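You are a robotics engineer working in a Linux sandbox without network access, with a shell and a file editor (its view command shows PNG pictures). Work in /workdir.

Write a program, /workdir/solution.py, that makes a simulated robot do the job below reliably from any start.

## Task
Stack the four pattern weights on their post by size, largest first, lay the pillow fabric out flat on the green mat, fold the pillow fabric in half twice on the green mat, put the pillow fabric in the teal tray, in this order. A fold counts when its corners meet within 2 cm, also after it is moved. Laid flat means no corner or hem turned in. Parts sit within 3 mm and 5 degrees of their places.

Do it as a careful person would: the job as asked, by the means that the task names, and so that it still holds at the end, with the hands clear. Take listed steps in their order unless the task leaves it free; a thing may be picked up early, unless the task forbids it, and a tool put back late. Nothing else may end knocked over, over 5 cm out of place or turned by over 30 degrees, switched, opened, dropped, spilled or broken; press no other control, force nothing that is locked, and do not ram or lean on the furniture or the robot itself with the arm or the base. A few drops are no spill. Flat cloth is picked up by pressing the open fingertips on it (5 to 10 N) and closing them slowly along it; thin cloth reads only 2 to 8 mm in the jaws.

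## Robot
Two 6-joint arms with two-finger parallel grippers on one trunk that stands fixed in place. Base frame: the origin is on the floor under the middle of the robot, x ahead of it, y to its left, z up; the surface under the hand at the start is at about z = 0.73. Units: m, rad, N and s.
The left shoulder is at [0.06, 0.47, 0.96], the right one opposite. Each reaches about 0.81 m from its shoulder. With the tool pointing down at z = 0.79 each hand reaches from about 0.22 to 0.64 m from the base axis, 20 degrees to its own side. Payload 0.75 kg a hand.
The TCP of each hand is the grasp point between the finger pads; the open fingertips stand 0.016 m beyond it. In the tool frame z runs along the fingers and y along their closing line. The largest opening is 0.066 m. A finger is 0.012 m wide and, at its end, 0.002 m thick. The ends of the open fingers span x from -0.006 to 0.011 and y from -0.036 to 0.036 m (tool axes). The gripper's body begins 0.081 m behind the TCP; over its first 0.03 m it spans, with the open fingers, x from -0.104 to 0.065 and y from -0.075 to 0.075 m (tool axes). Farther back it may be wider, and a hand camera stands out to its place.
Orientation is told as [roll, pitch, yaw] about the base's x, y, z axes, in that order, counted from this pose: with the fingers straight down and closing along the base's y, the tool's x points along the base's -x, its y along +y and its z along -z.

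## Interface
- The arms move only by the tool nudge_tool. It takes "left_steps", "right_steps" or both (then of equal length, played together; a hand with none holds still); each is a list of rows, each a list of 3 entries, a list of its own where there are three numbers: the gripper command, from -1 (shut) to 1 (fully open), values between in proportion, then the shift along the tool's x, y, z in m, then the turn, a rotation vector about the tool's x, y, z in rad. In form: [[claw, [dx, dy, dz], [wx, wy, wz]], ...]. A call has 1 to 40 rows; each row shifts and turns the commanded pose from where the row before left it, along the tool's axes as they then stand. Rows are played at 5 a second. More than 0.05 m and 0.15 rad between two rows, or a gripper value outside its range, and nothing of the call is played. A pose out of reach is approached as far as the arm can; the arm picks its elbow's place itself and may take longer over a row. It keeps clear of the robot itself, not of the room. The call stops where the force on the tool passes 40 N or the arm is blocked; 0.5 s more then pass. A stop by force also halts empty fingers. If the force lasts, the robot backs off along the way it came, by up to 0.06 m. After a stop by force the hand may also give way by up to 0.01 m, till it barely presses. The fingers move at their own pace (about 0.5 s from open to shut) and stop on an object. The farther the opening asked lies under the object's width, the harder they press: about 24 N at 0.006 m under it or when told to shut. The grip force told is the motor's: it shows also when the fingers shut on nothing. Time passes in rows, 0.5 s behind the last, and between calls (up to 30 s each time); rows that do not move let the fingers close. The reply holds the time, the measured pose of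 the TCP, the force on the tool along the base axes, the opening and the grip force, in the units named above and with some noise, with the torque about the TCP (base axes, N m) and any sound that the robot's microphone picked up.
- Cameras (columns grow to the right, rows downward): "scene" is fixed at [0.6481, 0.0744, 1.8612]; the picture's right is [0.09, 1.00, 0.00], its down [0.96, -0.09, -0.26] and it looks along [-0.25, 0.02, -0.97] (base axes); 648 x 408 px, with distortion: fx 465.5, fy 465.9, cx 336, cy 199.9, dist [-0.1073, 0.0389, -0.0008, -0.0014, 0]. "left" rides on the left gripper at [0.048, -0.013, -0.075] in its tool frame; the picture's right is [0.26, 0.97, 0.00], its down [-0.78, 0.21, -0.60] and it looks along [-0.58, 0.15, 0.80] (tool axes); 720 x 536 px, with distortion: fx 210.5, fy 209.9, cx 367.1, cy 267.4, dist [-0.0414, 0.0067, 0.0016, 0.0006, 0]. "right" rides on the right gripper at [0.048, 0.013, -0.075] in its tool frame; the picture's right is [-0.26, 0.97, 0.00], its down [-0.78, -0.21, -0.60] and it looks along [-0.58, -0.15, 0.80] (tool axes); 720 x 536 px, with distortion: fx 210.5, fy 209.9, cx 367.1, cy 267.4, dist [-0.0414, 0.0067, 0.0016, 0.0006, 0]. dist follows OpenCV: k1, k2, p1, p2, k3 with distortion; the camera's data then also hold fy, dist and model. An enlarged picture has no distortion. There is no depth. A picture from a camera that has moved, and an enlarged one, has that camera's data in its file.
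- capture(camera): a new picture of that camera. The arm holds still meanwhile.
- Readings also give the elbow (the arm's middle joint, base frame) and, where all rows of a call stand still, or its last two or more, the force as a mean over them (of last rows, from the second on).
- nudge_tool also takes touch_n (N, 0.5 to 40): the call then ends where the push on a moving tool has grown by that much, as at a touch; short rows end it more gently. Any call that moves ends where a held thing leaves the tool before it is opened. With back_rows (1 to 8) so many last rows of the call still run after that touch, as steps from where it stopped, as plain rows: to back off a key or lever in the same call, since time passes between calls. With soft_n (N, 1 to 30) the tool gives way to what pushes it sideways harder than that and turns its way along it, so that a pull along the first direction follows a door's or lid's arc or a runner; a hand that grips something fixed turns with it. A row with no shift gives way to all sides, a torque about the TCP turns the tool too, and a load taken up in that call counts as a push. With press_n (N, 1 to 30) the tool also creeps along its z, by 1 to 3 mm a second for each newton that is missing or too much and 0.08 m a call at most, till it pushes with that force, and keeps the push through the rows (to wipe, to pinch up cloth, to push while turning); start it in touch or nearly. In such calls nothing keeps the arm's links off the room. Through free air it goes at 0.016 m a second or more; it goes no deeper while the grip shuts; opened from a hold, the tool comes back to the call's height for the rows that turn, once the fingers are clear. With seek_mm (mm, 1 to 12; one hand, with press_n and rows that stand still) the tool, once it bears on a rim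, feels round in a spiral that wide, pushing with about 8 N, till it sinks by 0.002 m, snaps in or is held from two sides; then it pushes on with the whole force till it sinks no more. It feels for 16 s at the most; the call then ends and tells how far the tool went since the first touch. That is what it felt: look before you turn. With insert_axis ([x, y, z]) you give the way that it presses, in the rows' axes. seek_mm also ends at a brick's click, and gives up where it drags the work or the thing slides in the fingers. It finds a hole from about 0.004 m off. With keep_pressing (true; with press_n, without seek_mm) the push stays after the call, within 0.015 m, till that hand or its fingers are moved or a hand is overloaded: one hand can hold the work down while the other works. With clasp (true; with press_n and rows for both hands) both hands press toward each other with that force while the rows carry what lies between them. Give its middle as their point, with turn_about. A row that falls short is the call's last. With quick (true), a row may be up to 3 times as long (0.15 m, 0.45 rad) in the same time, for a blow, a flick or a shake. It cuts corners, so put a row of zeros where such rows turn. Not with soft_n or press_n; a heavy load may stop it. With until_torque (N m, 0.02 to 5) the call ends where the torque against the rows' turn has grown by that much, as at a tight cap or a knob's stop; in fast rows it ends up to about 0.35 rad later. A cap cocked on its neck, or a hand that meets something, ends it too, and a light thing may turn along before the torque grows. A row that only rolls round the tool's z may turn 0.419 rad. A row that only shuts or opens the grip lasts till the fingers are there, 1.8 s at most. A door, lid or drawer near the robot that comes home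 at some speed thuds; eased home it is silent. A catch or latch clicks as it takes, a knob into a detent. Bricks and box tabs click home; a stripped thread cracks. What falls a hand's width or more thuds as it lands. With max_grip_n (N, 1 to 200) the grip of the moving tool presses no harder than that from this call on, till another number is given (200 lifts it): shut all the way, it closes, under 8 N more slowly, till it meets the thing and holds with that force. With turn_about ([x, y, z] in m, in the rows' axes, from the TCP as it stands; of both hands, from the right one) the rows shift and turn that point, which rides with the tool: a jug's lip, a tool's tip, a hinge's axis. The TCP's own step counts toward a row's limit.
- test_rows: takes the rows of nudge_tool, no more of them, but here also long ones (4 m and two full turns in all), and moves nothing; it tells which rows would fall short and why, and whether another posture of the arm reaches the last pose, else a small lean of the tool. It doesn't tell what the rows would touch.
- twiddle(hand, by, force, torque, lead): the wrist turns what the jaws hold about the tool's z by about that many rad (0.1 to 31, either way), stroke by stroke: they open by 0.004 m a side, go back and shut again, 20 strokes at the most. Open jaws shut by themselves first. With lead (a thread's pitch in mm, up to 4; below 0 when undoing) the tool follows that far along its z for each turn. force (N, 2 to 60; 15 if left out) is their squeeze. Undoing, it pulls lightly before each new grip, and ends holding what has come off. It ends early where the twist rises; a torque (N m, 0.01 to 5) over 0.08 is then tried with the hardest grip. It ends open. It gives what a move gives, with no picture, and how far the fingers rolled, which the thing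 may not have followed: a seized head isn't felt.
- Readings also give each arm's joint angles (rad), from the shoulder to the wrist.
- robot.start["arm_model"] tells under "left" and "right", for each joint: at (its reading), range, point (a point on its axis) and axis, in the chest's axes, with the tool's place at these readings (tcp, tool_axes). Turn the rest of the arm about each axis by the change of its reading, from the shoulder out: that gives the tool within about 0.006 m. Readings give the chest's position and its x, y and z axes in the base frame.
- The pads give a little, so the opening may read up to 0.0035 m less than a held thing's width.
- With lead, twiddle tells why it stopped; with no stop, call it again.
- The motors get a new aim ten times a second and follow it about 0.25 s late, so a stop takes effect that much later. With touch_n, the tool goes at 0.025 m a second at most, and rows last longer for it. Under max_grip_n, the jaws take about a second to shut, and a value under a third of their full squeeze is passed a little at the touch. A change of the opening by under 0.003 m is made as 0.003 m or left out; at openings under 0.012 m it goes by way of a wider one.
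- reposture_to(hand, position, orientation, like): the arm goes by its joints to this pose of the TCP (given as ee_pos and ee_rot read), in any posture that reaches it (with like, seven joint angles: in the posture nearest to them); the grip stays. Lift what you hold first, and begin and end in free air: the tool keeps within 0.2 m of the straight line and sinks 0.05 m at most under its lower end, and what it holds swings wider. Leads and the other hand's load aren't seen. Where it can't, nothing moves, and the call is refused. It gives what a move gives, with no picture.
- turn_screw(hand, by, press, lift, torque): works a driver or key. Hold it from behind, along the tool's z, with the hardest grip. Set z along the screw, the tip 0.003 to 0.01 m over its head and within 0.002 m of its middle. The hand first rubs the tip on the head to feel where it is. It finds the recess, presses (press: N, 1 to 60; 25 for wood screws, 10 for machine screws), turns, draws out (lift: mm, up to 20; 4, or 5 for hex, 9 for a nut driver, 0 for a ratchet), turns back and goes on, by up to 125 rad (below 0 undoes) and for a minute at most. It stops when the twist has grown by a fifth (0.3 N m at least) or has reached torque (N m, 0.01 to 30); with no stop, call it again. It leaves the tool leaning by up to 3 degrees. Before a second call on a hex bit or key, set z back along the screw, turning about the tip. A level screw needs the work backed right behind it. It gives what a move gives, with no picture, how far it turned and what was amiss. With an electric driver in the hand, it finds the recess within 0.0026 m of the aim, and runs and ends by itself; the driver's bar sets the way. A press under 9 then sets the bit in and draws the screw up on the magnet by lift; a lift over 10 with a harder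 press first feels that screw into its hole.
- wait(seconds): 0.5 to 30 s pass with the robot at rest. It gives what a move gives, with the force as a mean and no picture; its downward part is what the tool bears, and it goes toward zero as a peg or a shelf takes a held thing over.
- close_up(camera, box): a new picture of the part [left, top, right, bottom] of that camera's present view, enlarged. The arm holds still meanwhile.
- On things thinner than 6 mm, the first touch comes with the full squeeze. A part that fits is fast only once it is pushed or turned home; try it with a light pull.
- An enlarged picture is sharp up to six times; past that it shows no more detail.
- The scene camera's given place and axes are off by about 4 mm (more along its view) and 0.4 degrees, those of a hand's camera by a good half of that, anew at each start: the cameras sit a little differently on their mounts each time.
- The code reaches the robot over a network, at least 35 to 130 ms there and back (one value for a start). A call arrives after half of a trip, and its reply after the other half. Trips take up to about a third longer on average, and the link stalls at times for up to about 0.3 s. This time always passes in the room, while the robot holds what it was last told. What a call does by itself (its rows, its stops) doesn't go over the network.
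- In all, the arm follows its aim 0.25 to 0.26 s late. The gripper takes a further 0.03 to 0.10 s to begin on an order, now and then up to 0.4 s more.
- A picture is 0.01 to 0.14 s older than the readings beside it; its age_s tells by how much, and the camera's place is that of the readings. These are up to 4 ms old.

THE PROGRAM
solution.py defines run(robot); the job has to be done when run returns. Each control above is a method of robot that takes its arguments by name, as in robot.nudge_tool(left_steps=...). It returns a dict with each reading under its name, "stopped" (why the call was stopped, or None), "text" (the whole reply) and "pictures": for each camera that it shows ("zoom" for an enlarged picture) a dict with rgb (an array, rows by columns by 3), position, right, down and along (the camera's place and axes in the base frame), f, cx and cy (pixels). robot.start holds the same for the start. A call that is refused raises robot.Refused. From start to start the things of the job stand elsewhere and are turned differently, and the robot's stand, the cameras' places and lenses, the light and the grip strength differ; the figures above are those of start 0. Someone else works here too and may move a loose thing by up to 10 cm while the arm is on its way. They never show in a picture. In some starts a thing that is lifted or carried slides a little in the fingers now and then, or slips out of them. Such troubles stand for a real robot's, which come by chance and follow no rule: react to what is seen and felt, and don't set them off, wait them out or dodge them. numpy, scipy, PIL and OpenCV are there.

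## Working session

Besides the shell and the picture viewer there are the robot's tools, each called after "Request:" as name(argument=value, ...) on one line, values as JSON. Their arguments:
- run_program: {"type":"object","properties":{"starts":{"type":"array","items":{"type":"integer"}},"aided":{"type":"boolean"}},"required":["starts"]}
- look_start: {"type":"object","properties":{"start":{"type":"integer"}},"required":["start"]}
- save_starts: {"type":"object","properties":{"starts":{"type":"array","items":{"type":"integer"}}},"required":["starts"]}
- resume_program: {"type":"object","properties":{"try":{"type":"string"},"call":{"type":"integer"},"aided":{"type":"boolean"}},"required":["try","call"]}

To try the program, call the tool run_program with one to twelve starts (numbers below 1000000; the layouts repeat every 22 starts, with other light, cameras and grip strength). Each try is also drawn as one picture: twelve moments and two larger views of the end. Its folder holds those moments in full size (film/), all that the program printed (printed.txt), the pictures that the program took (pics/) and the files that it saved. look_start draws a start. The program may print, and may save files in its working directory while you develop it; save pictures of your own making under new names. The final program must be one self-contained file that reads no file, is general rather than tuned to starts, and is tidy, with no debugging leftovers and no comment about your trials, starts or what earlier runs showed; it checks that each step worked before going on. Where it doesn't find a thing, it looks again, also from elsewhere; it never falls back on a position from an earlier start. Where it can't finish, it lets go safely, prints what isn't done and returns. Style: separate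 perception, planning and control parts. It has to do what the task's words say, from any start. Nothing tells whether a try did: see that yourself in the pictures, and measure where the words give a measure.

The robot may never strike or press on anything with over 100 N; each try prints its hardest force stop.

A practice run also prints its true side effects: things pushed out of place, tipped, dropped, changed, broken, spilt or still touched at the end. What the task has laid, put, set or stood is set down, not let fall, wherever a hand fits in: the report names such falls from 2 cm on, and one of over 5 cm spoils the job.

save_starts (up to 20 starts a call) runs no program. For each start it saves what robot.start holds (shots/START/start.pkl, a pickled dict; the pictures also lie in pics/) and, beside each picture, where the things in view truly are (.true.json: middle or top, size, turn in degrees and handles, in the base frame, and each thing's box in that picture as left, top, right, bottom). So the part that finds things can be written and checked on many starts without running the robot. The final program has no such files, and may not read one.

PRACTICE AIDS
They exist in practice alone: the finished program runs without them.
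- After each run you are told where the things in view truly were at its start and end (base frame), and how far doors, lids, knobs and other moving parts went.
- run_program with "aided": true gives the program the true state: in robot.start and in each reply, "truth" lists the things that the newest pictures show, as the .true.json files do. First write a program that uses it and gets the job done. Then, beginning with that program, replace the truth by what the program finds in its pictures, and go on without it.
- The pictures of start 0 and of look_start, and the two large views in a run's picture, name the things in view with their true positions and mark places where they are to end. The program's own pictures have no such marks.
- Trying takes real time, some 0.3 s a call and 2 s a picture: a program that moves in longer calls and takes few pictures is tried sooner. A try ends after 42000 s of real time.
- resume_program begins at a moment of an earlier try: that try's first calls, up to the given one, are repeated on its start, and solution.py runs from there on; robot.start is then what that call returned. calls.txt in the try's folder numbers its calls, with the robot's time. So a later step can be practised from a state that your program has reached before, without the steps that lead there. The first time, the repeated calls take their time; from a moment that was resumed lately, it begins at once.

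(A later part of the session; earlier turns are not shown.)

```bash
cd /workdir && cat src/20_fabric_view.py
```

```text
def orange_coloured(rgb):
    hue, saturation, _ = hue_saturation_value(rgb)
    glaring = (rgb[..., 0] > 225) & (rgb[..., 1] < 0.8 * rgb[..., 0])  # the red is cut off, so the colour pales
    return (hue > 5) & (hue < 28) & (saturation > 0.4) & (tint(rgb) > 0.13) | glaring & (saturation > 0.3)


def print_of(rgb):
    """The print's figure: high on its lavender leaves, low on its orange ground."""
    light = np.log(np.float32(rgb) + 12)
    return cv2.GaussianBlur(light[..., 2] - light[..., 0], (0, 0), 1.5)


def best_match(picture, pattern):
    """How well a pattern fits into a picture at best, and at which row and column."""
    _, score, _, (column, row) = cv2.minMaxLoc(cv2.matchTemplate(picture, pattern, cv2.TM_CCOEFF_NORMED))
    return score, row, column


def millimetres(grid):
    """A grid that is told in millimetres, as a two-way array of places."""
    return 0.001 * np.moveaxis(grid, 0, -1)


def printed(top):
    """Where a map shows the orange and lavender print."""
    _, saturation, value = hue_saturation_value(top.rgb)
    tints, orange = tint(top.rgb), orange_coloured(top.rgb)
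    if top.area(orange) < 2e-4:
        return np.zeros_like(orange)
    bright = value > 0.4 * np.median(value[orange])
    mask = (tints > np.median(tints[orange]) - 0.27) & (bright | (saturation > 0.35))
    mask &= cv2.dilate(np.uint8(orange & bright), top.disc(0.036)) > 0
    return top.opened(top.closed(mask, 0.003), 0.003)


def fabric_patches(top):
    """The parts of a map that show the print, largest first."""
    return top.patches(printed(top), 4e-4)


def mirror_line(view, place, across):
    """How far the fabric's middle line passes from a place, in a direction across it; None if it does not show.

    The print is mirrored about that line."""
    top = TopView(view, place, 0.09, 0.001, 0.002)
    figure, shown = print_of(top.rgb), cv2.erode(np.uint8(printed(top)), top.disc(0.004))
    layers, matches = np.dstack([figure, shown]), []
    for slant in np.linspace(-0.16, 0.16, 9):
        axes = heading(bearing(across) + slant + np.array([0, np.pi / 2]))
        strip = top.sample(place[:2] + millimetres(np.mgrid[-60:61, -50:51:2]) @ axes, layers)
        for offset in range(-25, 26):
            ahead, behind = strip[63 + offset:96 + offset], strip[25 + offset:58 + offset][::-1]
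            both = ahead[..., 1] * behind[..., 1] > 0.99
            if both.sum() > 250:
                matches.append((np.corrcoef(ahead[both, 0], behind[both, 0])[0, 1], offset, slant))
    score, offset, slant = max(matches, default=(0, 0, 0))
    log('NOTE axis', round(score, 2), offset, round(slant, 2))  #dev
    return 0.001 * offset if score > 0.6 else None


Tip = namedtuple("Tip", "place inward angle")


def hem_corners(right, left, way):
    """The corners at the ends of a far (1) or a near (-1) hem, by the hand on their side."""
    across = unit(left - right)
    return {hand: Tip(place, unit(way * leftward(across) - SIDE[hand] * across), np.pi / 2)
            for hand, place in (("right", right), ("left", left))}


class Silhouette:
    """The fabric's outline on the table."""

    SPACING = 0.002
    HEMS = {-1: (0, 3), 1: (1, 2)}  # the near and the far one, as lines from a right corner to a left one
    DIAGONALS = ((0, 2), (1, 3))
    OPEN_CORNER = 0.026  # the most bluntness that an open corner shows

    def __init__(self, top, patch):
        self.top = top
        self.area = top.area(patch)
        self.middle = top.places[patch].mean(0)
        rim = ndimage.gaussian_filter1d(top.outline(patch), 1.5, axis=0, mode="wrap")
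        run = np.r_[0, np.cumsum(length(np.diff(rim, axis=0)))]
        self.rim = np.stack([np.interp(np.arange(0, run[-1], self.SPACING), run, part) for part in rim.T], -1)
        self.box = Rectangle.around(self.rim)

    def depth(self, place):
        """How far a place lies inside the outline; negative outside."""
        return cv2.pointPolygonTest(np.float32(self.rim), (float(place[0]), float(place[1])), True)

    def stretch(self, place, distance):
        """The rim from a place on for some way: anticlockwise, or back if the distance is negative."""
        steps = np.arange(int(abs(distance) / self.SPACING) + 1) * int(np.sign(distance))
        return self.rim[(np.argmin(length(self.rim - place)) + steps) % len(self.rim)]

    def tip_at(self, place):
        ahead, behind = (unit(self.stretch(place, way)[-1] - place) for way in (0.045, -0.045))
        angle = (bearing(behind) - bearing(ahead)) % (2 * np.pi)
        return Tip(place, heading(bearing(ahead) + angle / 2), angle)

    def tip_toward(self, direction):
        return self.tip_at(self.rim[np.argmax(self.rim @ direction)])

    def tips(self):
        """The outline's pointed places, anticlockwise."""
        angles = np.array([self.tip_at(place).angle for place in self.rim])
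        sharpest = angles == ndimage.minimum_filter1d(angles, 31, mode="wrap")
        return [self.tip_at(place) for place in self.rim[sharpest & (angles < 2.3)]]

    def corners(self):
        """The four outermost tips: near right, far right, far left, near left."""
        return [self.tip_toward(outward) for outward in self.box.diagonals]

    def nearest(self, place):
        return self.rim[np.argmin(length(self.rim - place[:2]))]

    def rim_toward(self, direction):
        """Where a line from the middle leaves the outline."""
        return self.rim[np.argmax(unit(self.rim - self.middle) @ direction)]

    def hem(self, way):
        """The corners of the far (1) or the near (-1) hem, by the hand on their side."""
        return hem_corners(*(self.corners()[index].place for index in self.HEMS[way]), way)

    def bluntness(self, place, outward):
        """How broad a corner's very end is: a corner that is turned in or under ends in a straight edge."""
        end = self.rim[length(self.rim - place) < 0.05] - place
        ways = heading(bearing(outward) + np.linspace(-0.2, 0.2, 5))
        return max(np.ptp(end[end @ way > (end @ way).max() - 0.003] @ leftward(way)) for way in ways)

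    def corner_print(self, index):
        """The print in a corner by the millimetre; rows run along the long hem."""
        hems = [self.stretch(self.corners()[index].place, way * (-1) ** index)[12:] for way in (-0.07, 0.07)]
        axes = np.array([unit(hem[-1] - hem[0]) for hem in hems])
        normals = leftward(axes.T).T
        meeting = np.linalg.lstsq(normals, np.sum(normals * np.mean(hems, axis=1), axis=1), rcond=None)[0]
        return print_of(self.top.sample(meeting + millimetres(np.mgrid[:125, :54]) @ axes))

    def corner_figure(self):
        """The print that all four corners show."""
        return np.median([self.corner_print(index) for index in range(4)], axis=0)

    def open_corners(self):
        """Which corners lie open. The print is mirrored, so an open corner shows the same figure as another."""
        prints = [self.corner_print(index)[4:50, 4:50] for index in range(4)]
        likeness = [max(best_match(other, own[3:-3, 3:-3])[0] for other in prints if other is not own) for own in prints]
        bluntness = [self.bluntness(corner.place, outward) for corner, outward in zip(self.corners(), self.box.diagonals)]
        return (np.array(likeness) > 0.55) & (np.array(bluntness) < self.OPEN_CORNER)

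    def shortfall(self, line):
        """By how much two corners lie nearer to each other than on the flat fabric."""
        flat, corners = Rectangle(self.middle, FABRIC_SIZE, 0.0).corners, self.corners()
        return length(flat[line[0]] - flat[line[1]]) - length(corners[line[0]].place - corners[line[1]].place)

    def worst_shortfall(self):
        return max(self.shortfall((index - 1, index)) for index in range(4))

    def disorder(self, way):
        """Zero for a far (1) or near (-1) hem that lies at full length with open corners, and more the worse it lies."""
        line = self.HEMS[way]
        return 0.03 * np.sum(~self.open_corners()[list(line)]) + max(self.shortfall(line) - 0.02, 0)

    def deepest_dent(self):
        """How far the rim falls back behind the straight lines from corner to corner."""
        places = np.array([corner.place for corner in self.corners()])
        return max(-self.depth(place) for place in np.linspace(places, np.roll(places, 1, axis=0), 30).reshape(-1, 2))

    def is_spread(self):
        return self.area > 0.09 and min(map(self.shortfall, self.HEMS.values())) < 0.075

    def is_folded(self):
        return not self.is_spread() and self.area > 0.82 * self.box.size.prod()

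    def is_flat(self):
        return (self.area > 0.972 * FABRIC_SIZE.prod() and self.open_corners().all() and self.deepest_dent() < 0.017
                and self.worst_shortfall() < 0.02)


def tip_near(view, tip, spread=0.022):
    """A tip of the fabric as a closer picture shows it; as it was, if it is not to be seen."""
    top = TopView(view, tip.place, 0.13, 0.001, 0.002)
    for patch in fabric_patches(top)[:1]:
        rim = Silhouette(top, patch).rim
        near = rim[length(rim - tip.place) < spread]
        if len(near):
            return tip._replace(place=near[np.argmin(near @ tip.inward)])
    return tip


def lower_layers_end(strip, figure):
    """The side on which the lower layer stands out at the end of a strip that lies with its hems on the far side;
    None if the upper layer's corners are not at the strip's."""
    right, left = (best_match(strip.corner_print(index)[:74], figure[8:56, 10:44]) for index in strip.HEMS[1])
    log('NOTE ends', np.round([right, left], 2).tolist())  #dev
    return None if min(right[0], left[0]) < 0.7 else "right" if right[1] > left[1] else "left"


# Where the four corners of a packet lie, and the ways from there along its long and its short hems.
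LooseCorner = namedtuple("LooseCorner", "place axes")


def loose_corner(packet, side):
    """The loose corner of a packet that lies with its closed end to the left, and was folded open on a given side."""
    axes = np.array([packet.box.axes[:, 1], -SIDE[side] * packet.box.axes[:, 0]])
    return LooseCorner(packet.tip_toward(-axes.sum(0)).place, axes)


def outermost_corners(rim, corner):
    """The corners that stand out at a packet's loose corner, from the one farthest along to the one farthest across."""
    rim = rim[length(rim - corner.place) < 0.035]
    return rim[np.argmin(rim @ corner.axes.T @ [[1, 1, 0.35], [0.35, 1, 1]], axis=0)]


def corners_in(view, corner, floor):
    """The outermost corners as a close picture shows them; None if it does not."""
    top = TopView(view, corner.place, 0.06, 0.0005, floor + 0.003)
    for patch in fabric_patches(top)[:1]:
        return above(outermost_corners(top.outline(patch), corner), floor + 0.001)
    return None


def print_place(view, corner, figure, first, last):
    """Find the rows of a flat corner's figure between two distances from its short hem on a packet. Tells how well
    they fit, how many millimetres along and across the loose corner they put their own, and how they are turned."""
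    def fit(yaw):
        places = corner.place + millimetres(np.mgrid[first - 20:last + 34, -16:84]) @ corner.axes @ turn(yaw * UP)[:2, :2]
        score, along, across = best_match(print_of(view.sample(above(places, 0.008))), figure[first:last, 4:])
        return score, along - 20, across - 20, yaw

    return max(map(fit, np.linspace(-0.2, 0.2, 9)))


def uppermost_corner(views, corner, figure):
    """The corner of a packet's uppermost layer, found by laying the print of a flat corner on it; None if it does not show."""
    def surface(along, across, yaw, height, sag, curl):
        """The points of a corner, by the millimetre, that sags and then curls up toward its short hem."""
        slopes = np.interp(np.arange(60), [17, 27, 39, 49], [curl, sag, sag, 0.0])
        short, rise = (np.cumsum(part[::-1])[::-1, None] for part in (1 - np.cos(slopes), np.sin(slopes)))
        grid = np.mgrid[:60, :36] + np.array([along + short, across + 0 * short])
        return above(corner.place + millimetres(grid) @ corner.axes @ turn(yaw * UP)[:2, :2]) + 0.001 * (height + rise[..., None]) * UP

    def misfit(shape):
        shown = [print_of(view.sample(surface(*shape))) for view in views]
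        return -np.mean([np.corrcoef(seen[part].ravel(), figure[part].ravel())[0, 1]
                         for seen, part in product(shown, (np.s_[2:25, 2:36], np.s_[2:60, 2:36]))])

    log('NOTE ruck', np.round(print_place(views[0], corner, figure, 45, 125), 2).tolist())  #dev
    if print_place(views[0], corner, figure, 45, 125)[0] < 0.6:  # it is rucked, and the next layer shows in its place
        return None
    flat = print_place(views[0], corner, figure, 26, 76)[1:]
    first = np.array(min((flat + rest for rest in product((4, 8, 12, 16), (-0.4, -0.1, 0.2), np.arange(0, 1.3, 0.25))), key=misfit))
    fit = minimize(misfit, first, method="Nelder-Mead",
                   options=dict(initial_simplex=np.vstack([first, first + np.diag([1.5, 1.5, 0.04, 2, 0.15, 0.15])]), xatol=0.01))
    log('NOTE fit', round(-fit.fun, 2), fit.x[3:].round(1))  #dev
    return surface(*fit.x)[0, 0] if fit.fun < -0.83 else None


def fabric_extent(view):
    """A rectangle around the fabric, wherever it is on the table; None if it is not to be seen."""
    top = TopView(view, WORK_AREA.middle, 0.75, 0.002, 0.02)
    patches = [patch for patch in fabric_patches(top)
               if top.area(patch) > 0.004 and WORK_AREA.depth(top.places[patch].mean(0)) > 0]
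    return Rectangle.around(top.outline(patches[0])) if patches else None


# The lowest point of hanging fabric, and the bearing along which the fabric lies flat just above it.
HangingTip = namedtuple("HangingTip", "point plane")


def hanging_tip(views, region, heights):
    """The lowest tip of fabric that hangs over a region, between two heights, as all the pictures
    allow it; None if none hangs there."""
    step = 0.003
    local = np.array(list(product(*(np.arange(-half, half + step / 2, step) for half in region.size / 2))))
    points = np.array([above(region.place(local), height) for height in np.arange(*heights, step)])
    masks = [cv2.erode(cv2.dilate(255 * np.uint8(orange_coloured(view.rgb)), np.ones((13, 13))), np.ones((9, 9)))
             for view in views]
    filled = np.all([view.sample(points, mask) > 127 for view, mask in zip(views, masks)], axis=0)
    levels = np.nonzero(filled.any(1))[0]
    levels = max(np.split(levels, 1 + np.nonzero(np.diff(levels) * step > 0.025)[0]), key=len)
    if len(levels) * step < 0.015:
        return None
    lowest, body = points[levels[0]][filled[levels[0]]][0], points[filled]
    end = body[(length(body - lowest) < 0.05) & (body[:, 2] < lowest[2] + 0.023), :2]
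    middle = body[length(body - lowest) < 0.025, :2].mean(0)
    sights = np.array([bearing(middle - view.pose.point[:2]) for view in views])
    widths = np.ptp(end @ leftward(heading(sights).T), axis=0)
    planes = np.linspace(0, np.pi, 36, endpoint=False)
    misfit = length(0.004 + 0.044 * np.abs(np.sin(planes[:, None] - sights)) - widths)
    return HangingTip(np.r_[middle, lowest[2]], planes[np.argmin(misfit)])
```

```bash
cd /workdir && cat src/00_head.py src/40_fabric_plan.py
```

```text
"""Stack the pattern weights on their post, then spread, fold and put away the pillow fabric.

Parts, in order: geometry, perception (pictures to places), planning (places to
hand poses), control (hand poses to robot calls) and the job that ties them up.

All places are told in the base frame as pinned to the cutting mat: its inch grid
is the target against which the scene camera and both arms are calibrated.
"""
import re
from collections import namedtuple
from itertools import product

import cv2
import numpy as np
from scipy import ndimage
from scipy.interpolate import interp1d
from scipy.optimize import least_squares, minimize
from scipy.spatial.transform import Rotation

STEPS = ("stack the weights on their post", "lay the fabric out flat", "fold it in half twice", "put it in the teal tray")
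FABRIC_ROUNDS = 24
PATIENCE = 4800.0  # the time after which no further round is begun
HANDS = ("left", "right")
OTHER = {"left": "right", "right": "left"}
SIDE = {"left": 1.0, "right": -1.0}
TABLE_Z = 0.73
GRID_PITCH = 0.0254
MAT_SIZE = np.array([0.42, 0.52])
MAT_WARMTH = -0.22  # the logarithm of its red over its blue, in white light
FULL_OPENING = 0.066
FINGERTIP = np.array([0.003, 0.0, 0.0155])  # from the TCP, in tool axes
FABRIC_SIZE = np.array([0.31, 0.435])
STRIP_SIZE = FABRIC_SIZE * [0.5, 1]  # folded once
PACKET_SIZE = FABRIC_SIZE / 2  # folded twice
CORNERS_MEET = 0.0185  # the 2 cm that a fold may be off, less what measuring it may miss
LOWEST_CORNER = np.array([0.008, 0.005])  # the first fold hides it so far inside the next one, along and across
WEIGHT_DIAMETERS = (0.058, 0.050, 0.042, 0.034)
WEIGHT_THICKNESS = 0.014
WEIGHT_HOLE = 0.011
WEIGHT_UNDER_TIPS = 0.0025  # how far a held weight stands out below the fingertips
POST_BASE_DIAMETER = 0.09
POST_BASE_HEIGHT = 0.012
POST_HEIGHT = 0.084
TRAVEL_HEIGHT = 0.125
PINCH_PUSH = 4.5
FABRIC_GRIP = 0.002  # the opening that holds the fabric without creasing it for good
AIR_GRIP = 0.0008  # the opening that holds a single corner
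STROKING_JAWS = 0.006
PLEAT_WIDTH = 0.048  # how much of a hem a pinch gathers
HEM_SPAN = 0.35  # between two hands that hold a long hem taut by its gathered ends
TOOL_DOWN = np.diag([-1.0, 1.0, -1.0])
UP = np.array([0.0, 0.0, 1.0])


class StepFailed(Exception):
    """A step of the job cannot be completed."""


class Mishap(StepFailed):
    """The fabric has not gone as meant, and has to be taken up afresh."""


# ======================================================================== geometry

Pose = namedtuple("Pose", "point axes")


def turn(vector):
    """Rotation matrix of a rotation vector."""
    return cv2.Rodrigues(np.asarray(vector, float))[0]


def turn_vector(matrix):
    return Rotation.from_matrix(matrix).as_rotvec()


def length(vectors):
    return np.linalg.norm(vectors, axis=-1)


def unit(vectors):
    return np.asarray(vectors) / np.maximum(length(vectors), 1e-9)[..., None]


def bearing(vector):
    return float(np.arctan2(vector[1], vector[0]))


def wrapped(angle):
    return (angle + np.pi) % (2 * np.pi) - np.pi


def heading(angle):
    return np.stack([np.cos(angle), np.sin(angle)], -1)


def leftward(vector):
    """A plane vector turned by a quarter turn."""
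    return np.array([-vector[1], vector[0]])


def above(places, height=0.0):
    """Points at a height over the table."""
    places = np.asarray(places, float)[..., :2]
    return np.concatenate([places, np.full_like(places[..., :1], TABLE_Z + height)], -1)


def blend(first, second, share):
    swing = turn_vector(first.axes.T @ second.axes)
    return Pose(first.point + share * (second.point - first.point), first.axes @ turn(share * swing))


class Rectangle(namedtuple("Rectangle", "middle size yaw")):
    """A rectangle on the table; its first axis is the one nearer to the base's x."""

    @classmethod
    def around(cls, places):
        middle, size, degrees = cv2.minAreaRect(np.float32(places[:, :2] * 1000))
        quarters = round(degrees / 90)
        size = size[::-1] if quarters % 2 else size
        return cls(np.array(middle) / 1000, np.array(size) / 1000, np.radians(degrees - 90 * quarters))

    @property
    def axes(self):
        return np.array([heading(self.yaw), leftward(heading(self.yaw))]).T

    @property
    def corners(self):
        return self.place(np.array([[-1, -1], [1, -1], [1, 1], [-1, 1]]) * self.size / 2)

    @property
    def diagonals(self):
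        """The directions in which the corners point."""
        return heading(self.yaw + np.pi / 4 * np.array([-3, -1, 1, 3]))

    def grown(self, margin):
        return self._replace(size=self.size + 2 * margin)

    def place(self, local):
        return self.middle + np.asarray(local) @ self.axes.T

    def local(self, places):
        return (np.asarray(places)[..., :2] - self.middle) @ self.axes

    def depth(self, places):
        """How far places lie inside the outline; negative outside."""
        return (self.size / 2 - np.abs(self.local(places))).min(-1)


WORK_AREA = Rectangle(np.array([0.5, 0.0]), np.array([0.66, 1.3]), 0.0)


# How far inside the rim the fingertips are set down, how wide they open, and the angle from a tip's
# middle line to the pleat that they raise.
Bite = namedtuple("Bite", "margin opening slant")
HEAP_BITE = Bite(0.008, 0.05, 0.0)
# Where a hand has a corner, along and across the corner's middle line, and how it is turned from that line.
Grip = namedtuple("Grip", "offset skew")
HANGING_GRIP = Grip(np.array([0.022, 0.0]), 0.0)
# How much fabric the jaws gather, how hard they press on it, how far they shut, and between which openings
# they then hold a clean pleat: a thinner one lacks a layer, and a thicker one is bunched.
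Pleat = namedtuple("Pleat", "width push grip thickness")
CREASE_PLEAT = Pleat(PLEAT_WIDTH, 7.0, 0.001, (0.0013, 0.004))
END_PLEAT = Pleat(0.054, 8.0, FABRIC_GRIP, (0.00215, 0.0052))
PACKET_PLEAT = Pleat(0.04, 10.0, FABRIC_GRIP, (0.0028, 0.0048))
# At the strip's end: how far inside its open and its creased side the hands take it,
# and how far they lean away from each other.
END_INSET = {True: 0.014, False: 0.02}
END_LEAN = {"left": 0.3, "right": 0.45}


def hem_bite(hand, way):
    """The bite that gathers the end of a hem which both hands will hold, and will lay down going ahead (1) or back (-1)."""
    return Bite(0.01, PLEAT_WIDTH, -way * SIDE[hand] * np.pi / 4)


def plan_pinch(arm, table, place, facing, opening, twist, lean=(0, 0)):
    """The pose that sets both fingertips on the fabric about a place, and what it costs."""
    pose, cost = hand_pose(arm, above(place, table.floor_at(place)), facing, table.obstacles, opening, twist,
                           level=True, inside=table.vessels.get(table.vessel_at(place)), lean=lean)
    return raised(pose, 0.001 + 0.004 * abs(pose.axes[2, 0])), cost


def plan_bite(arm, table, tip, bite, swing=0.0):
    """The pose in which to pinch a tip that will then be turned by some angle, and what it costs."""
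    edges = heading(bearing(tip.inward) + np.array([-np.pi / 4, np.pi / 4]))
    outward = bearing(arm.outward(tip.place))
    facing = heading(outward + min((wrapped(bearing(tip.inward) + bite.slant + half - outward) for half in (0, np.pi)),
                                   key=lambda twist: max(1.3 * abs(twist), abs(twist + swing))))
    for freedom in (1.5, 0.2):
        place = tip.place + (bite.margin + bite.opening / 2 * np.abs(edges @ leftward(facing))) @ edges
        pose, cost = plan_pinch(arm, table, place, facing, bite.opening, freedom)
        facing = facing_of(pose)
    return pose, cost


def grip_on(corner, pose):
    return Grip(np.array([corner.inward, leftward(corner.inward)]) @ (pose.point[:2] - corner.place),
                bearing(facing_of(pose)) - bearing(corner.inward))


def plan_release(arm, table, grip, corner):
    """The pose in which a hand has a held corner in a given place."""
    place = corner.place + grip.offset @ [corner.inward, leftward(corner.inward)]
    return plan_pinch(arm, table, place, heading(bearing(corner.inward) + grip.skew), PLEAT_WIDTH, 0.8)[0]


def plan_scoop(arm, table, seen, width):
    """The pose with one fingertip on the mat before the packet's closed end, and the other on its four layers."""
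    ahead, way = seen.box.axes.T
    return plan_pinch(arm, table, seen.rim_toward(way) + (0.005 - width / 2) * way, ahead, width, 0.0)[0]


def plan_tray_entry(tray, side):
    """The poses through which the hand draws the packet over the tray's nearer end wall and onto its floor.

    Its open side, which is given, keeps away from the side wall. The fingers end up leaning, so that they clear
    the far wall and the held end falls outward."""
    ahead = tray.axes[:, 0]
    return [Pose(above(tray.place((-0.01 * SIDE[side], past - tray.size[1] / 2)), height), turn(lean * np.r_[ahead, 0]) @ hand_axes(ahead))
            for past, height, lean in ((-0.05, 0.09, 0.0), (0.04, 0.1, 0.0), (0.15, 0.09, 0.2), (0.205, 0.03, 0.35), (0.207, 0.013, 0.35))]


def plan_heap_grip(arms, table, seen, tried):
    """The hand and the place on its rim by which to lift a heap of fabric, away from places tried in vain.

    In the basket the fingers have most room at the middle of a side. Fabric that lies folded is taken well inside
    its rim, where the fingertips meet the uppermost layer alone."""
    tips = seen.corners() + seen.tips()
    if table.vessel_at(seen.middle) == "basket":
        floor = table.vessels["basket"].outline.grown(-0.012)
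        tips = [Tip(floor.place(side * floor.size / 2 + aside * leftward(side)), -floor.axes @ side, np.pi + 3 * abs(aside))
                for side, aside in product(heading(np.arange(4) * np.pi / 2), (-0.035, -0.012, 0.012, 0.035))]
    elif seen.is_folded():
        tips = [Tip(seen.middle - 0.04 * inward, inward, np.pi / 2) for inward in heading(np.arange(8) * np.pi / 4)]

    def cost(option):
        hand, tip = option
        return (0.03 * plan_bite(arms[hand], table, tip, HEAP_BITE)[1] + 0.5 * abs(tip.angle - np.pi / 2)
                + 2 * abs(table.mat.local(tip.place)[1]) + 0.8 * tip.place[0]
                + 0.2 * sum(length(tip.place - place) < 0.015 for place in tried))

    return min(product(HANDS, tips), key=cost)


def crowding(table, spot):
    """By how much the flat fabric on a spot would come too near to what stands around."""
    rim = np.linspace(spot.corners, np.roll(spot.corners, 1, axis=0), 16)
    return max(0.015 - clearance(table.obstacles, above(rim)).min(), 0)


def plan_spot(table):
    """Where the flat fabric is to lie: on the mat, near the robot, and clear of what stands around."""
    mat, tall = table.mat, [thing for thing in table.obstacles if thing.height > 0.02]

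    def cost(spot):
        elbow_room = clearance(tall, above(spot.corners))
        return (30 * crowding(table, spot) + 30 * max(0.015 - mat.depth(spot.corners).min(), 0)
                + 30 * np.sum(np.maximum(0.09 - elbow_room, 0) ** 2) + abs(spot.middle[0] - 0.46) + 3 * spot.yaw ** 2
                + 0.5 * abs(mat.local(spot.middle)[1]))

    return min((Rectangle(mat.place((x, y)), FABRIC_SIZE, mat.yaw + yaw) for x, y, yaw in product(
        np.arange(-0.04, 0.041, 0.01), np.arange(-0.05, 0.051, 0.005), np.arange(-0.2, 0.21, 0.04))), key=cost)


def next_corner(arms, table, seen, points, keepers):
    """Once the fabric has been trailed away from the robot by two points, of which the keepers' are corners: the hand
    that is to keep its corner, and the corner that shares a long hem with that, or None if it is hidden."""
    def chord(keeper, tip):
        return length(above(tip.place) - points[keeper])

    options = [(keeper, tip) for keeper, tip in product(keepers, seen.tips())
               if tip.angle < 2.1 and tip.place[0] < seen.rim[:, 0].min() + 0.08
               and max(0.29, chord(OTHER[keeper], tip) - 0.02) < chord(keeper, tip) < 0.45
               and plan_bite(arms[OTHER[keeper]], table, tip, hem_bite(OTHER[keeper], -1))[1] < 10]
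    return min(options, key=lambda option: abs(chord(*option) - HEM_SPAN - 0.03), default=(keepers[0], None))


def plan_relay(arms, table, seen, ways):
    """By which hem to lay spread fabric down again, far (1) or near (-1), after some ways have been tried in vain:
    the better one, unless that does not help; None if it had better be unfurled afresh."""
    options = [way for way in (-1, 1) if seen.is_spread() and len(ways) < 5 and all(
        plan_bite(arms[hand], table, corner, hem_bite(hand, way))[1] < 10 for hand, corner in seen.hem(way).items())]
    return min(options, key=lambda way: seen.disorder(way) + 0.02 * ways.count(way), default=None)


def plan_stretch(seen, line):
    """The strokes, by hand, that draw the fabric taut between a right and a left corner."""
    right, left = (seen.corners()[index] for index in line)
    pull = unit(left.place - right.place) * np.clip(seen.shortfall(line) / 2 + 0.004, 0.005, 0.04)
    return {hand: (corner.place + 0.035 * corner.inward, SIDE[hand] * pull) for hand, corner in zip(HANDS, (left, right))}


def plan_stroke(arm, table, place, shift):
    """The pose in which shut fingertips begin a stroke, and what it costs."""
    floor, inside = table.floor_at(place), table.vessels.get(table.vessel_at(place))
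    pose, cost = max((hand_pose(arm, above(end, floor), None, table.obstacles, STROKING_JAWS, 1.5, inside=inside)
                      for end in (place, place + shift)), key=lambda option: option[1])
    return Pose(above(place, floor + 0.002), pose.axes), cost


def plan_rub(arms, table, seen, index):
    """How to roll a turned-in corner open: the hand that rubs outward over it, its shift, and where both hands
    begin, as the other one holds the fabric down; None if they cannot get there."""
    hand, corner, outward = HANDS[index < 2], seen.corners()[index].place, seen.box.diagonals[index]
    plans = {OTHER[hand]: plan_stroke(arms[OTHER[hand]], table, corner - 0.28 * outward, np.zeros(2)),
             hand: plan_stroke(arms[hand], table, corner - 0.035 * outward, 0.065 * outward)}
    if max(cost for _, cost in plans.values()) < 10:
        return hand, 0.065 * outward, {side: pose for side, (pose, _) in plans.items()}
    return None


def plan_crease_grips(arms, table, seen):
    """The poses that pinch the flat fabric near the middles of its short hems; None if they are out of reach."""
    middles = np.array([corner.place for corner in seen.corners()])[np.array([(2, 3), (0, 1)])].mean(1)
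    grips = {}
    for hand, middle in zip(HANDS, middles):
        inward = SIDE[hand] * unit(middles[1] - middles[0])
        end = next(place for place in middle + np.arange(-0.03, 0.2, 0.001)[:, None] * inward if seen.depth(place) > 0)
        grips[hand], cost = plan_pinch(arms[hand], table, end + 0.03 * inward, inward, CREASE_PLEAT.width, 0.0)
        log('cost', cost, grips[hand].point, grips[hand].axes[:, 2])  #dev
        if cost > 10:
            return None
    return grips


def plan_trail(grips, ahead):
    """The poses through which two hands lift the fabric by its crease, and trail it down toward the robot:
    so far that both halves are drawn straight."""
    middle = (grips["left"].point + grips["right"].point) / 2
    stations = [(0.0, 0.17), (0.135, 0.17), (0.12, 0.143), (0.05, 0.123), (0.0, 0.08), (-0.05, 0.02), (-0.12, 0.008)]
    paths = {hand: [] for hand in HANDS}
    for (way, height), (hand, grip) in product(stations, grips.items()):
        place = middle[:2] + way * ahead
        tilt = turn(-np.clip(3 * (place[0] - 0.47), 0, 0.7) * np.r_[leftward(ahead), 0])
        paths[hand].append(Pose(above(place, height) + grip.point - middle, tilt @ grip.axes))
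    return {hand: path[:2] for hand, path in paths.items()}, {hand: path[2:] for hand, path in paths.items()}


def turning_stages(table, lying, goal):
    """The places through which folded fabric is slid and turned to a goal, giving way sideways to what stands around."""
    stages = []
    for share in np.linspace(0, 1, 12):
        stage = Rectangle((1 - share) * lying.middle + share * goal.middle, lying.size, (1 - share) * lying.yaw + share * goal.yaw)
        room = min(share, 1 - share) * 0.2
        stages.append(min((stage._replace(middle=stage.middle + [0, aside]) for aside in np.linspace(-room, room, 21)),
                          key=lambda option: 30 * crowding(table, option) + length(option.middle - stage.middle)))
    return stages


def plan_strip_turn(arms, table, lying, side):
    """The poses through which shut fingertips turn the strip, till the end that lay on one side points at the robot."""
    goal = Rectangle(np.array([0.492, 0.005 + table.mat.middle[1] / 4]), None, SIDE[side] * 1.59)
    paths = {hand: [] for hand in HANDS}
    for stage, hand in product(turning_stages(table, lying, goal), HANDS):
        place = stage.place((0.0, SIDE[hand] * (0.13 if hand == side else 0.095)))
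        facing = heading(stage.yaw - goal.yaw / 2 - 0.75 * SIDE[hand])
        pose, _ = hand_pose(arms[hand], above(place, 0.002), facing, table.obstacles, STROKING_JAWS, lean=0.3 * arms[hand].outward(place))
        paths[hand].append(raised(pose, 0.005 * length(pose.axes[2, :2])))
    return paths


def plan_end_grips(seen, side):
    """The poses with one fingertip on the mat before the strip's near end and the other on both its layers,
    and the way along the strip. Its open side is given."""
    corners = seen.hem(-1)
    across = unit(corners["left"].place - corners["right"].place)
    ahead, grips = -leftward(across), {}
    for hand, corner in corners.items():
        inward = -SIDE[hand] * across
        place = corner.place + END_INSET[hand == side] * inward
        edge = (seen.nearest(place + 0.004 * inward - 0.005 * ahead) - place) @ ahead
        grips[hand] = Pose(above(place + (edge + END_PLEAT.width / 2 - 0.006) * ahead, 0.0045),
                           turn(-0.05 * np.r_[across, 0]) @ hand_axes(across, END_LEAN[hand], inward))
    return grips, ahead


def plan_end_carry(arms, table, grips, middle, ahead, stations):
    """The poses through which both hands carry the strip's end. A station tells how far the end goes ahead of
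    a place, how high it is, and how far the fingers point back, so that the end will fall forward."""
    across, half = leftward(ahead), 0.505 * length(grips["left"].point - grips["right"].point)
    paths = {hand: [] for hand in HANDS}
    for (way, height, tilt), hand in product(stations, HANDS):
        point = above(middle + way * ahead + SIDE[hand] * half * across, height)
        options = [Pose(point, turn(back * np.r_[across, 0]) @ hand_axes(across, END_LEAN[hand] + more, -SIDE[hand] * across))
                   for back in np.arange(tilt, -0.31, -0.05) for more in (0.0, 0.07, 0.14)]
        paths[hand].append(next((pose for pose in options if arms[hand].overreach(*pose) < -0.004), options[-1]))
    return paths


def plan_end_place(lower, points, side, thickness):
    """From the strip's far half and the hands that hold its near end: its loose corner, and the middle of the place
    where that end belongs. The thicker the pleat is at the creased side, the farther the end will spring."""
    corners = {hand: lower.tip_toward(np.array([1.0, SIDE[hand]])).place for hand in HANDS}
    ahead = unit(sum(corners[hand] - points[hand][:2] for hand in HANDS))
    corner = LooseCorner(corners[side], np.array([-ahead, -SIDE[side] * leftward(ahead)]))
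    inward = 2.5 * max(thickness - 0.003, 0.0), END_INSET[True] + 0.5 * length(points["left"] - points["right"])
    return corner, corner.place + inward @ corner.axes


def over_corner(corner, inward, height):
    """An upright hand at some way inside a packet's loose corner, with its jaws closing along the long hems."""
    return Pose(above(corner.place + inward @ corner.axes, height), hand_axes(-leftward(corner.axes[0])))


def plan_end_press(arm, corner):
    """The way by which shut fingertips come down from behind on the packet's open end, near its loose corner."""
    points = [above(corner.place + (back, 0.011) @ corner.axes, height)
              for back, height in ((0.05, 0.04), (0.045, 0.02), (0.016, 0.016), (0.016, 0.005))]
    return [Pose(point, reaching(arm, points[-1], -leftward(corner.axes[0])).axes) for point in points]


def plan_tug(packet, corner):
    """The poses that pin the packet's inner layer, where it stands out at the closed end, and that bear on the uppermost one."""
    along, inward = corner.axes
    places = {"left": packet.tip_toward(0.6 * along - inward).place + [-0.014, 0.008] @ corner.axes,
              "right": corner.place + [0.07, 0.016] @ corner.axes}
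    return {hand: Pose(above(place, 0.003), hand_axes(-leftward(along), 0.33, -SIDE[hand] * along)) for hand, place in places.items()}


def plan_corner_looks(corner):
    """Two poses from which a hand's camera looks down on a loose corner, past the walls of a tray."""
    return [shifted(over_corner(corner, (back, 0.025), 0.1), -0.05 * leftward(corner.axes[0])) for back in (0.02, 0.11)]


def plan_packet_turn(arm, table, lying):
    """The poses through which the left hand's open fingertips turn the packet, till it lies before the tray
    with its closed end toward that."""
    tray, mat = table.vessels["teal tray"].outline, table.mat
    place = mat.place(np.clip(mat.local(tray.place((0.0, -0.34))), (-0.115, -0.13), (0.05, 0.13)))
    return [plan_pinch(arm, table, stage.middle, heading(stage.yaw - 0.2), FULL_OPENING, 0.0)[0]
            for stage in turning_stages(table, lying, Rectangle(place, None, tray.yaw - np.pi / 2))]


def held_across(spot, ahead, span, height):
    """Both hands' points when they hold an edge across a spot, some way ahead of its middle."""
    return {hand: above(spot.place((ahead, SIDE[hand] * span / 2)), height) for hand in HANDS}


def landing(drop, height):
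    """For fabric that hangs down by a drop: how far short of its place and how high the held edge
    goes on the way down, so that the rest trails out behind it."""
    return [(drop + 0.05, drop + 0.04), (drop + 0.05, drop + 0.015), (0.78 * drop, 0.78 * drop),
            (0.03, 0.02 + height), (0.0, height)]


def plan_carry(arms, table, facings, stations):
    """Each holding hand's poses through stations, which tell the fingertips' points by hand.

    Two hands that hold the fabric up lean away from each other, so that they keep clear of it."""
    paths = {hand: [] for hand in stations[0]}
    for station in stations:
        middle = np.mean(list(station.values()), axis=0)
        for hand, point in station.items():
            lean = unit((middle - point)[:2]) * max(point[2] - TABLE_Z, 1.2 - 7 * length((middle - point)[:2]))
            outward = bearing(arms[hand].outward(point))
            facing = heading(outward + np.clip(wrapped(bearing(facings[hand]) - outward), -2.4, 2.4))
            paths[hand].append(hand_pose(arms[hand], point, facing, table.obstacles, 0.03, 0.3, lean=lean,
                                         inside=table.vessels.get(table.vessel_at(point)))[0])
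    return paths
```

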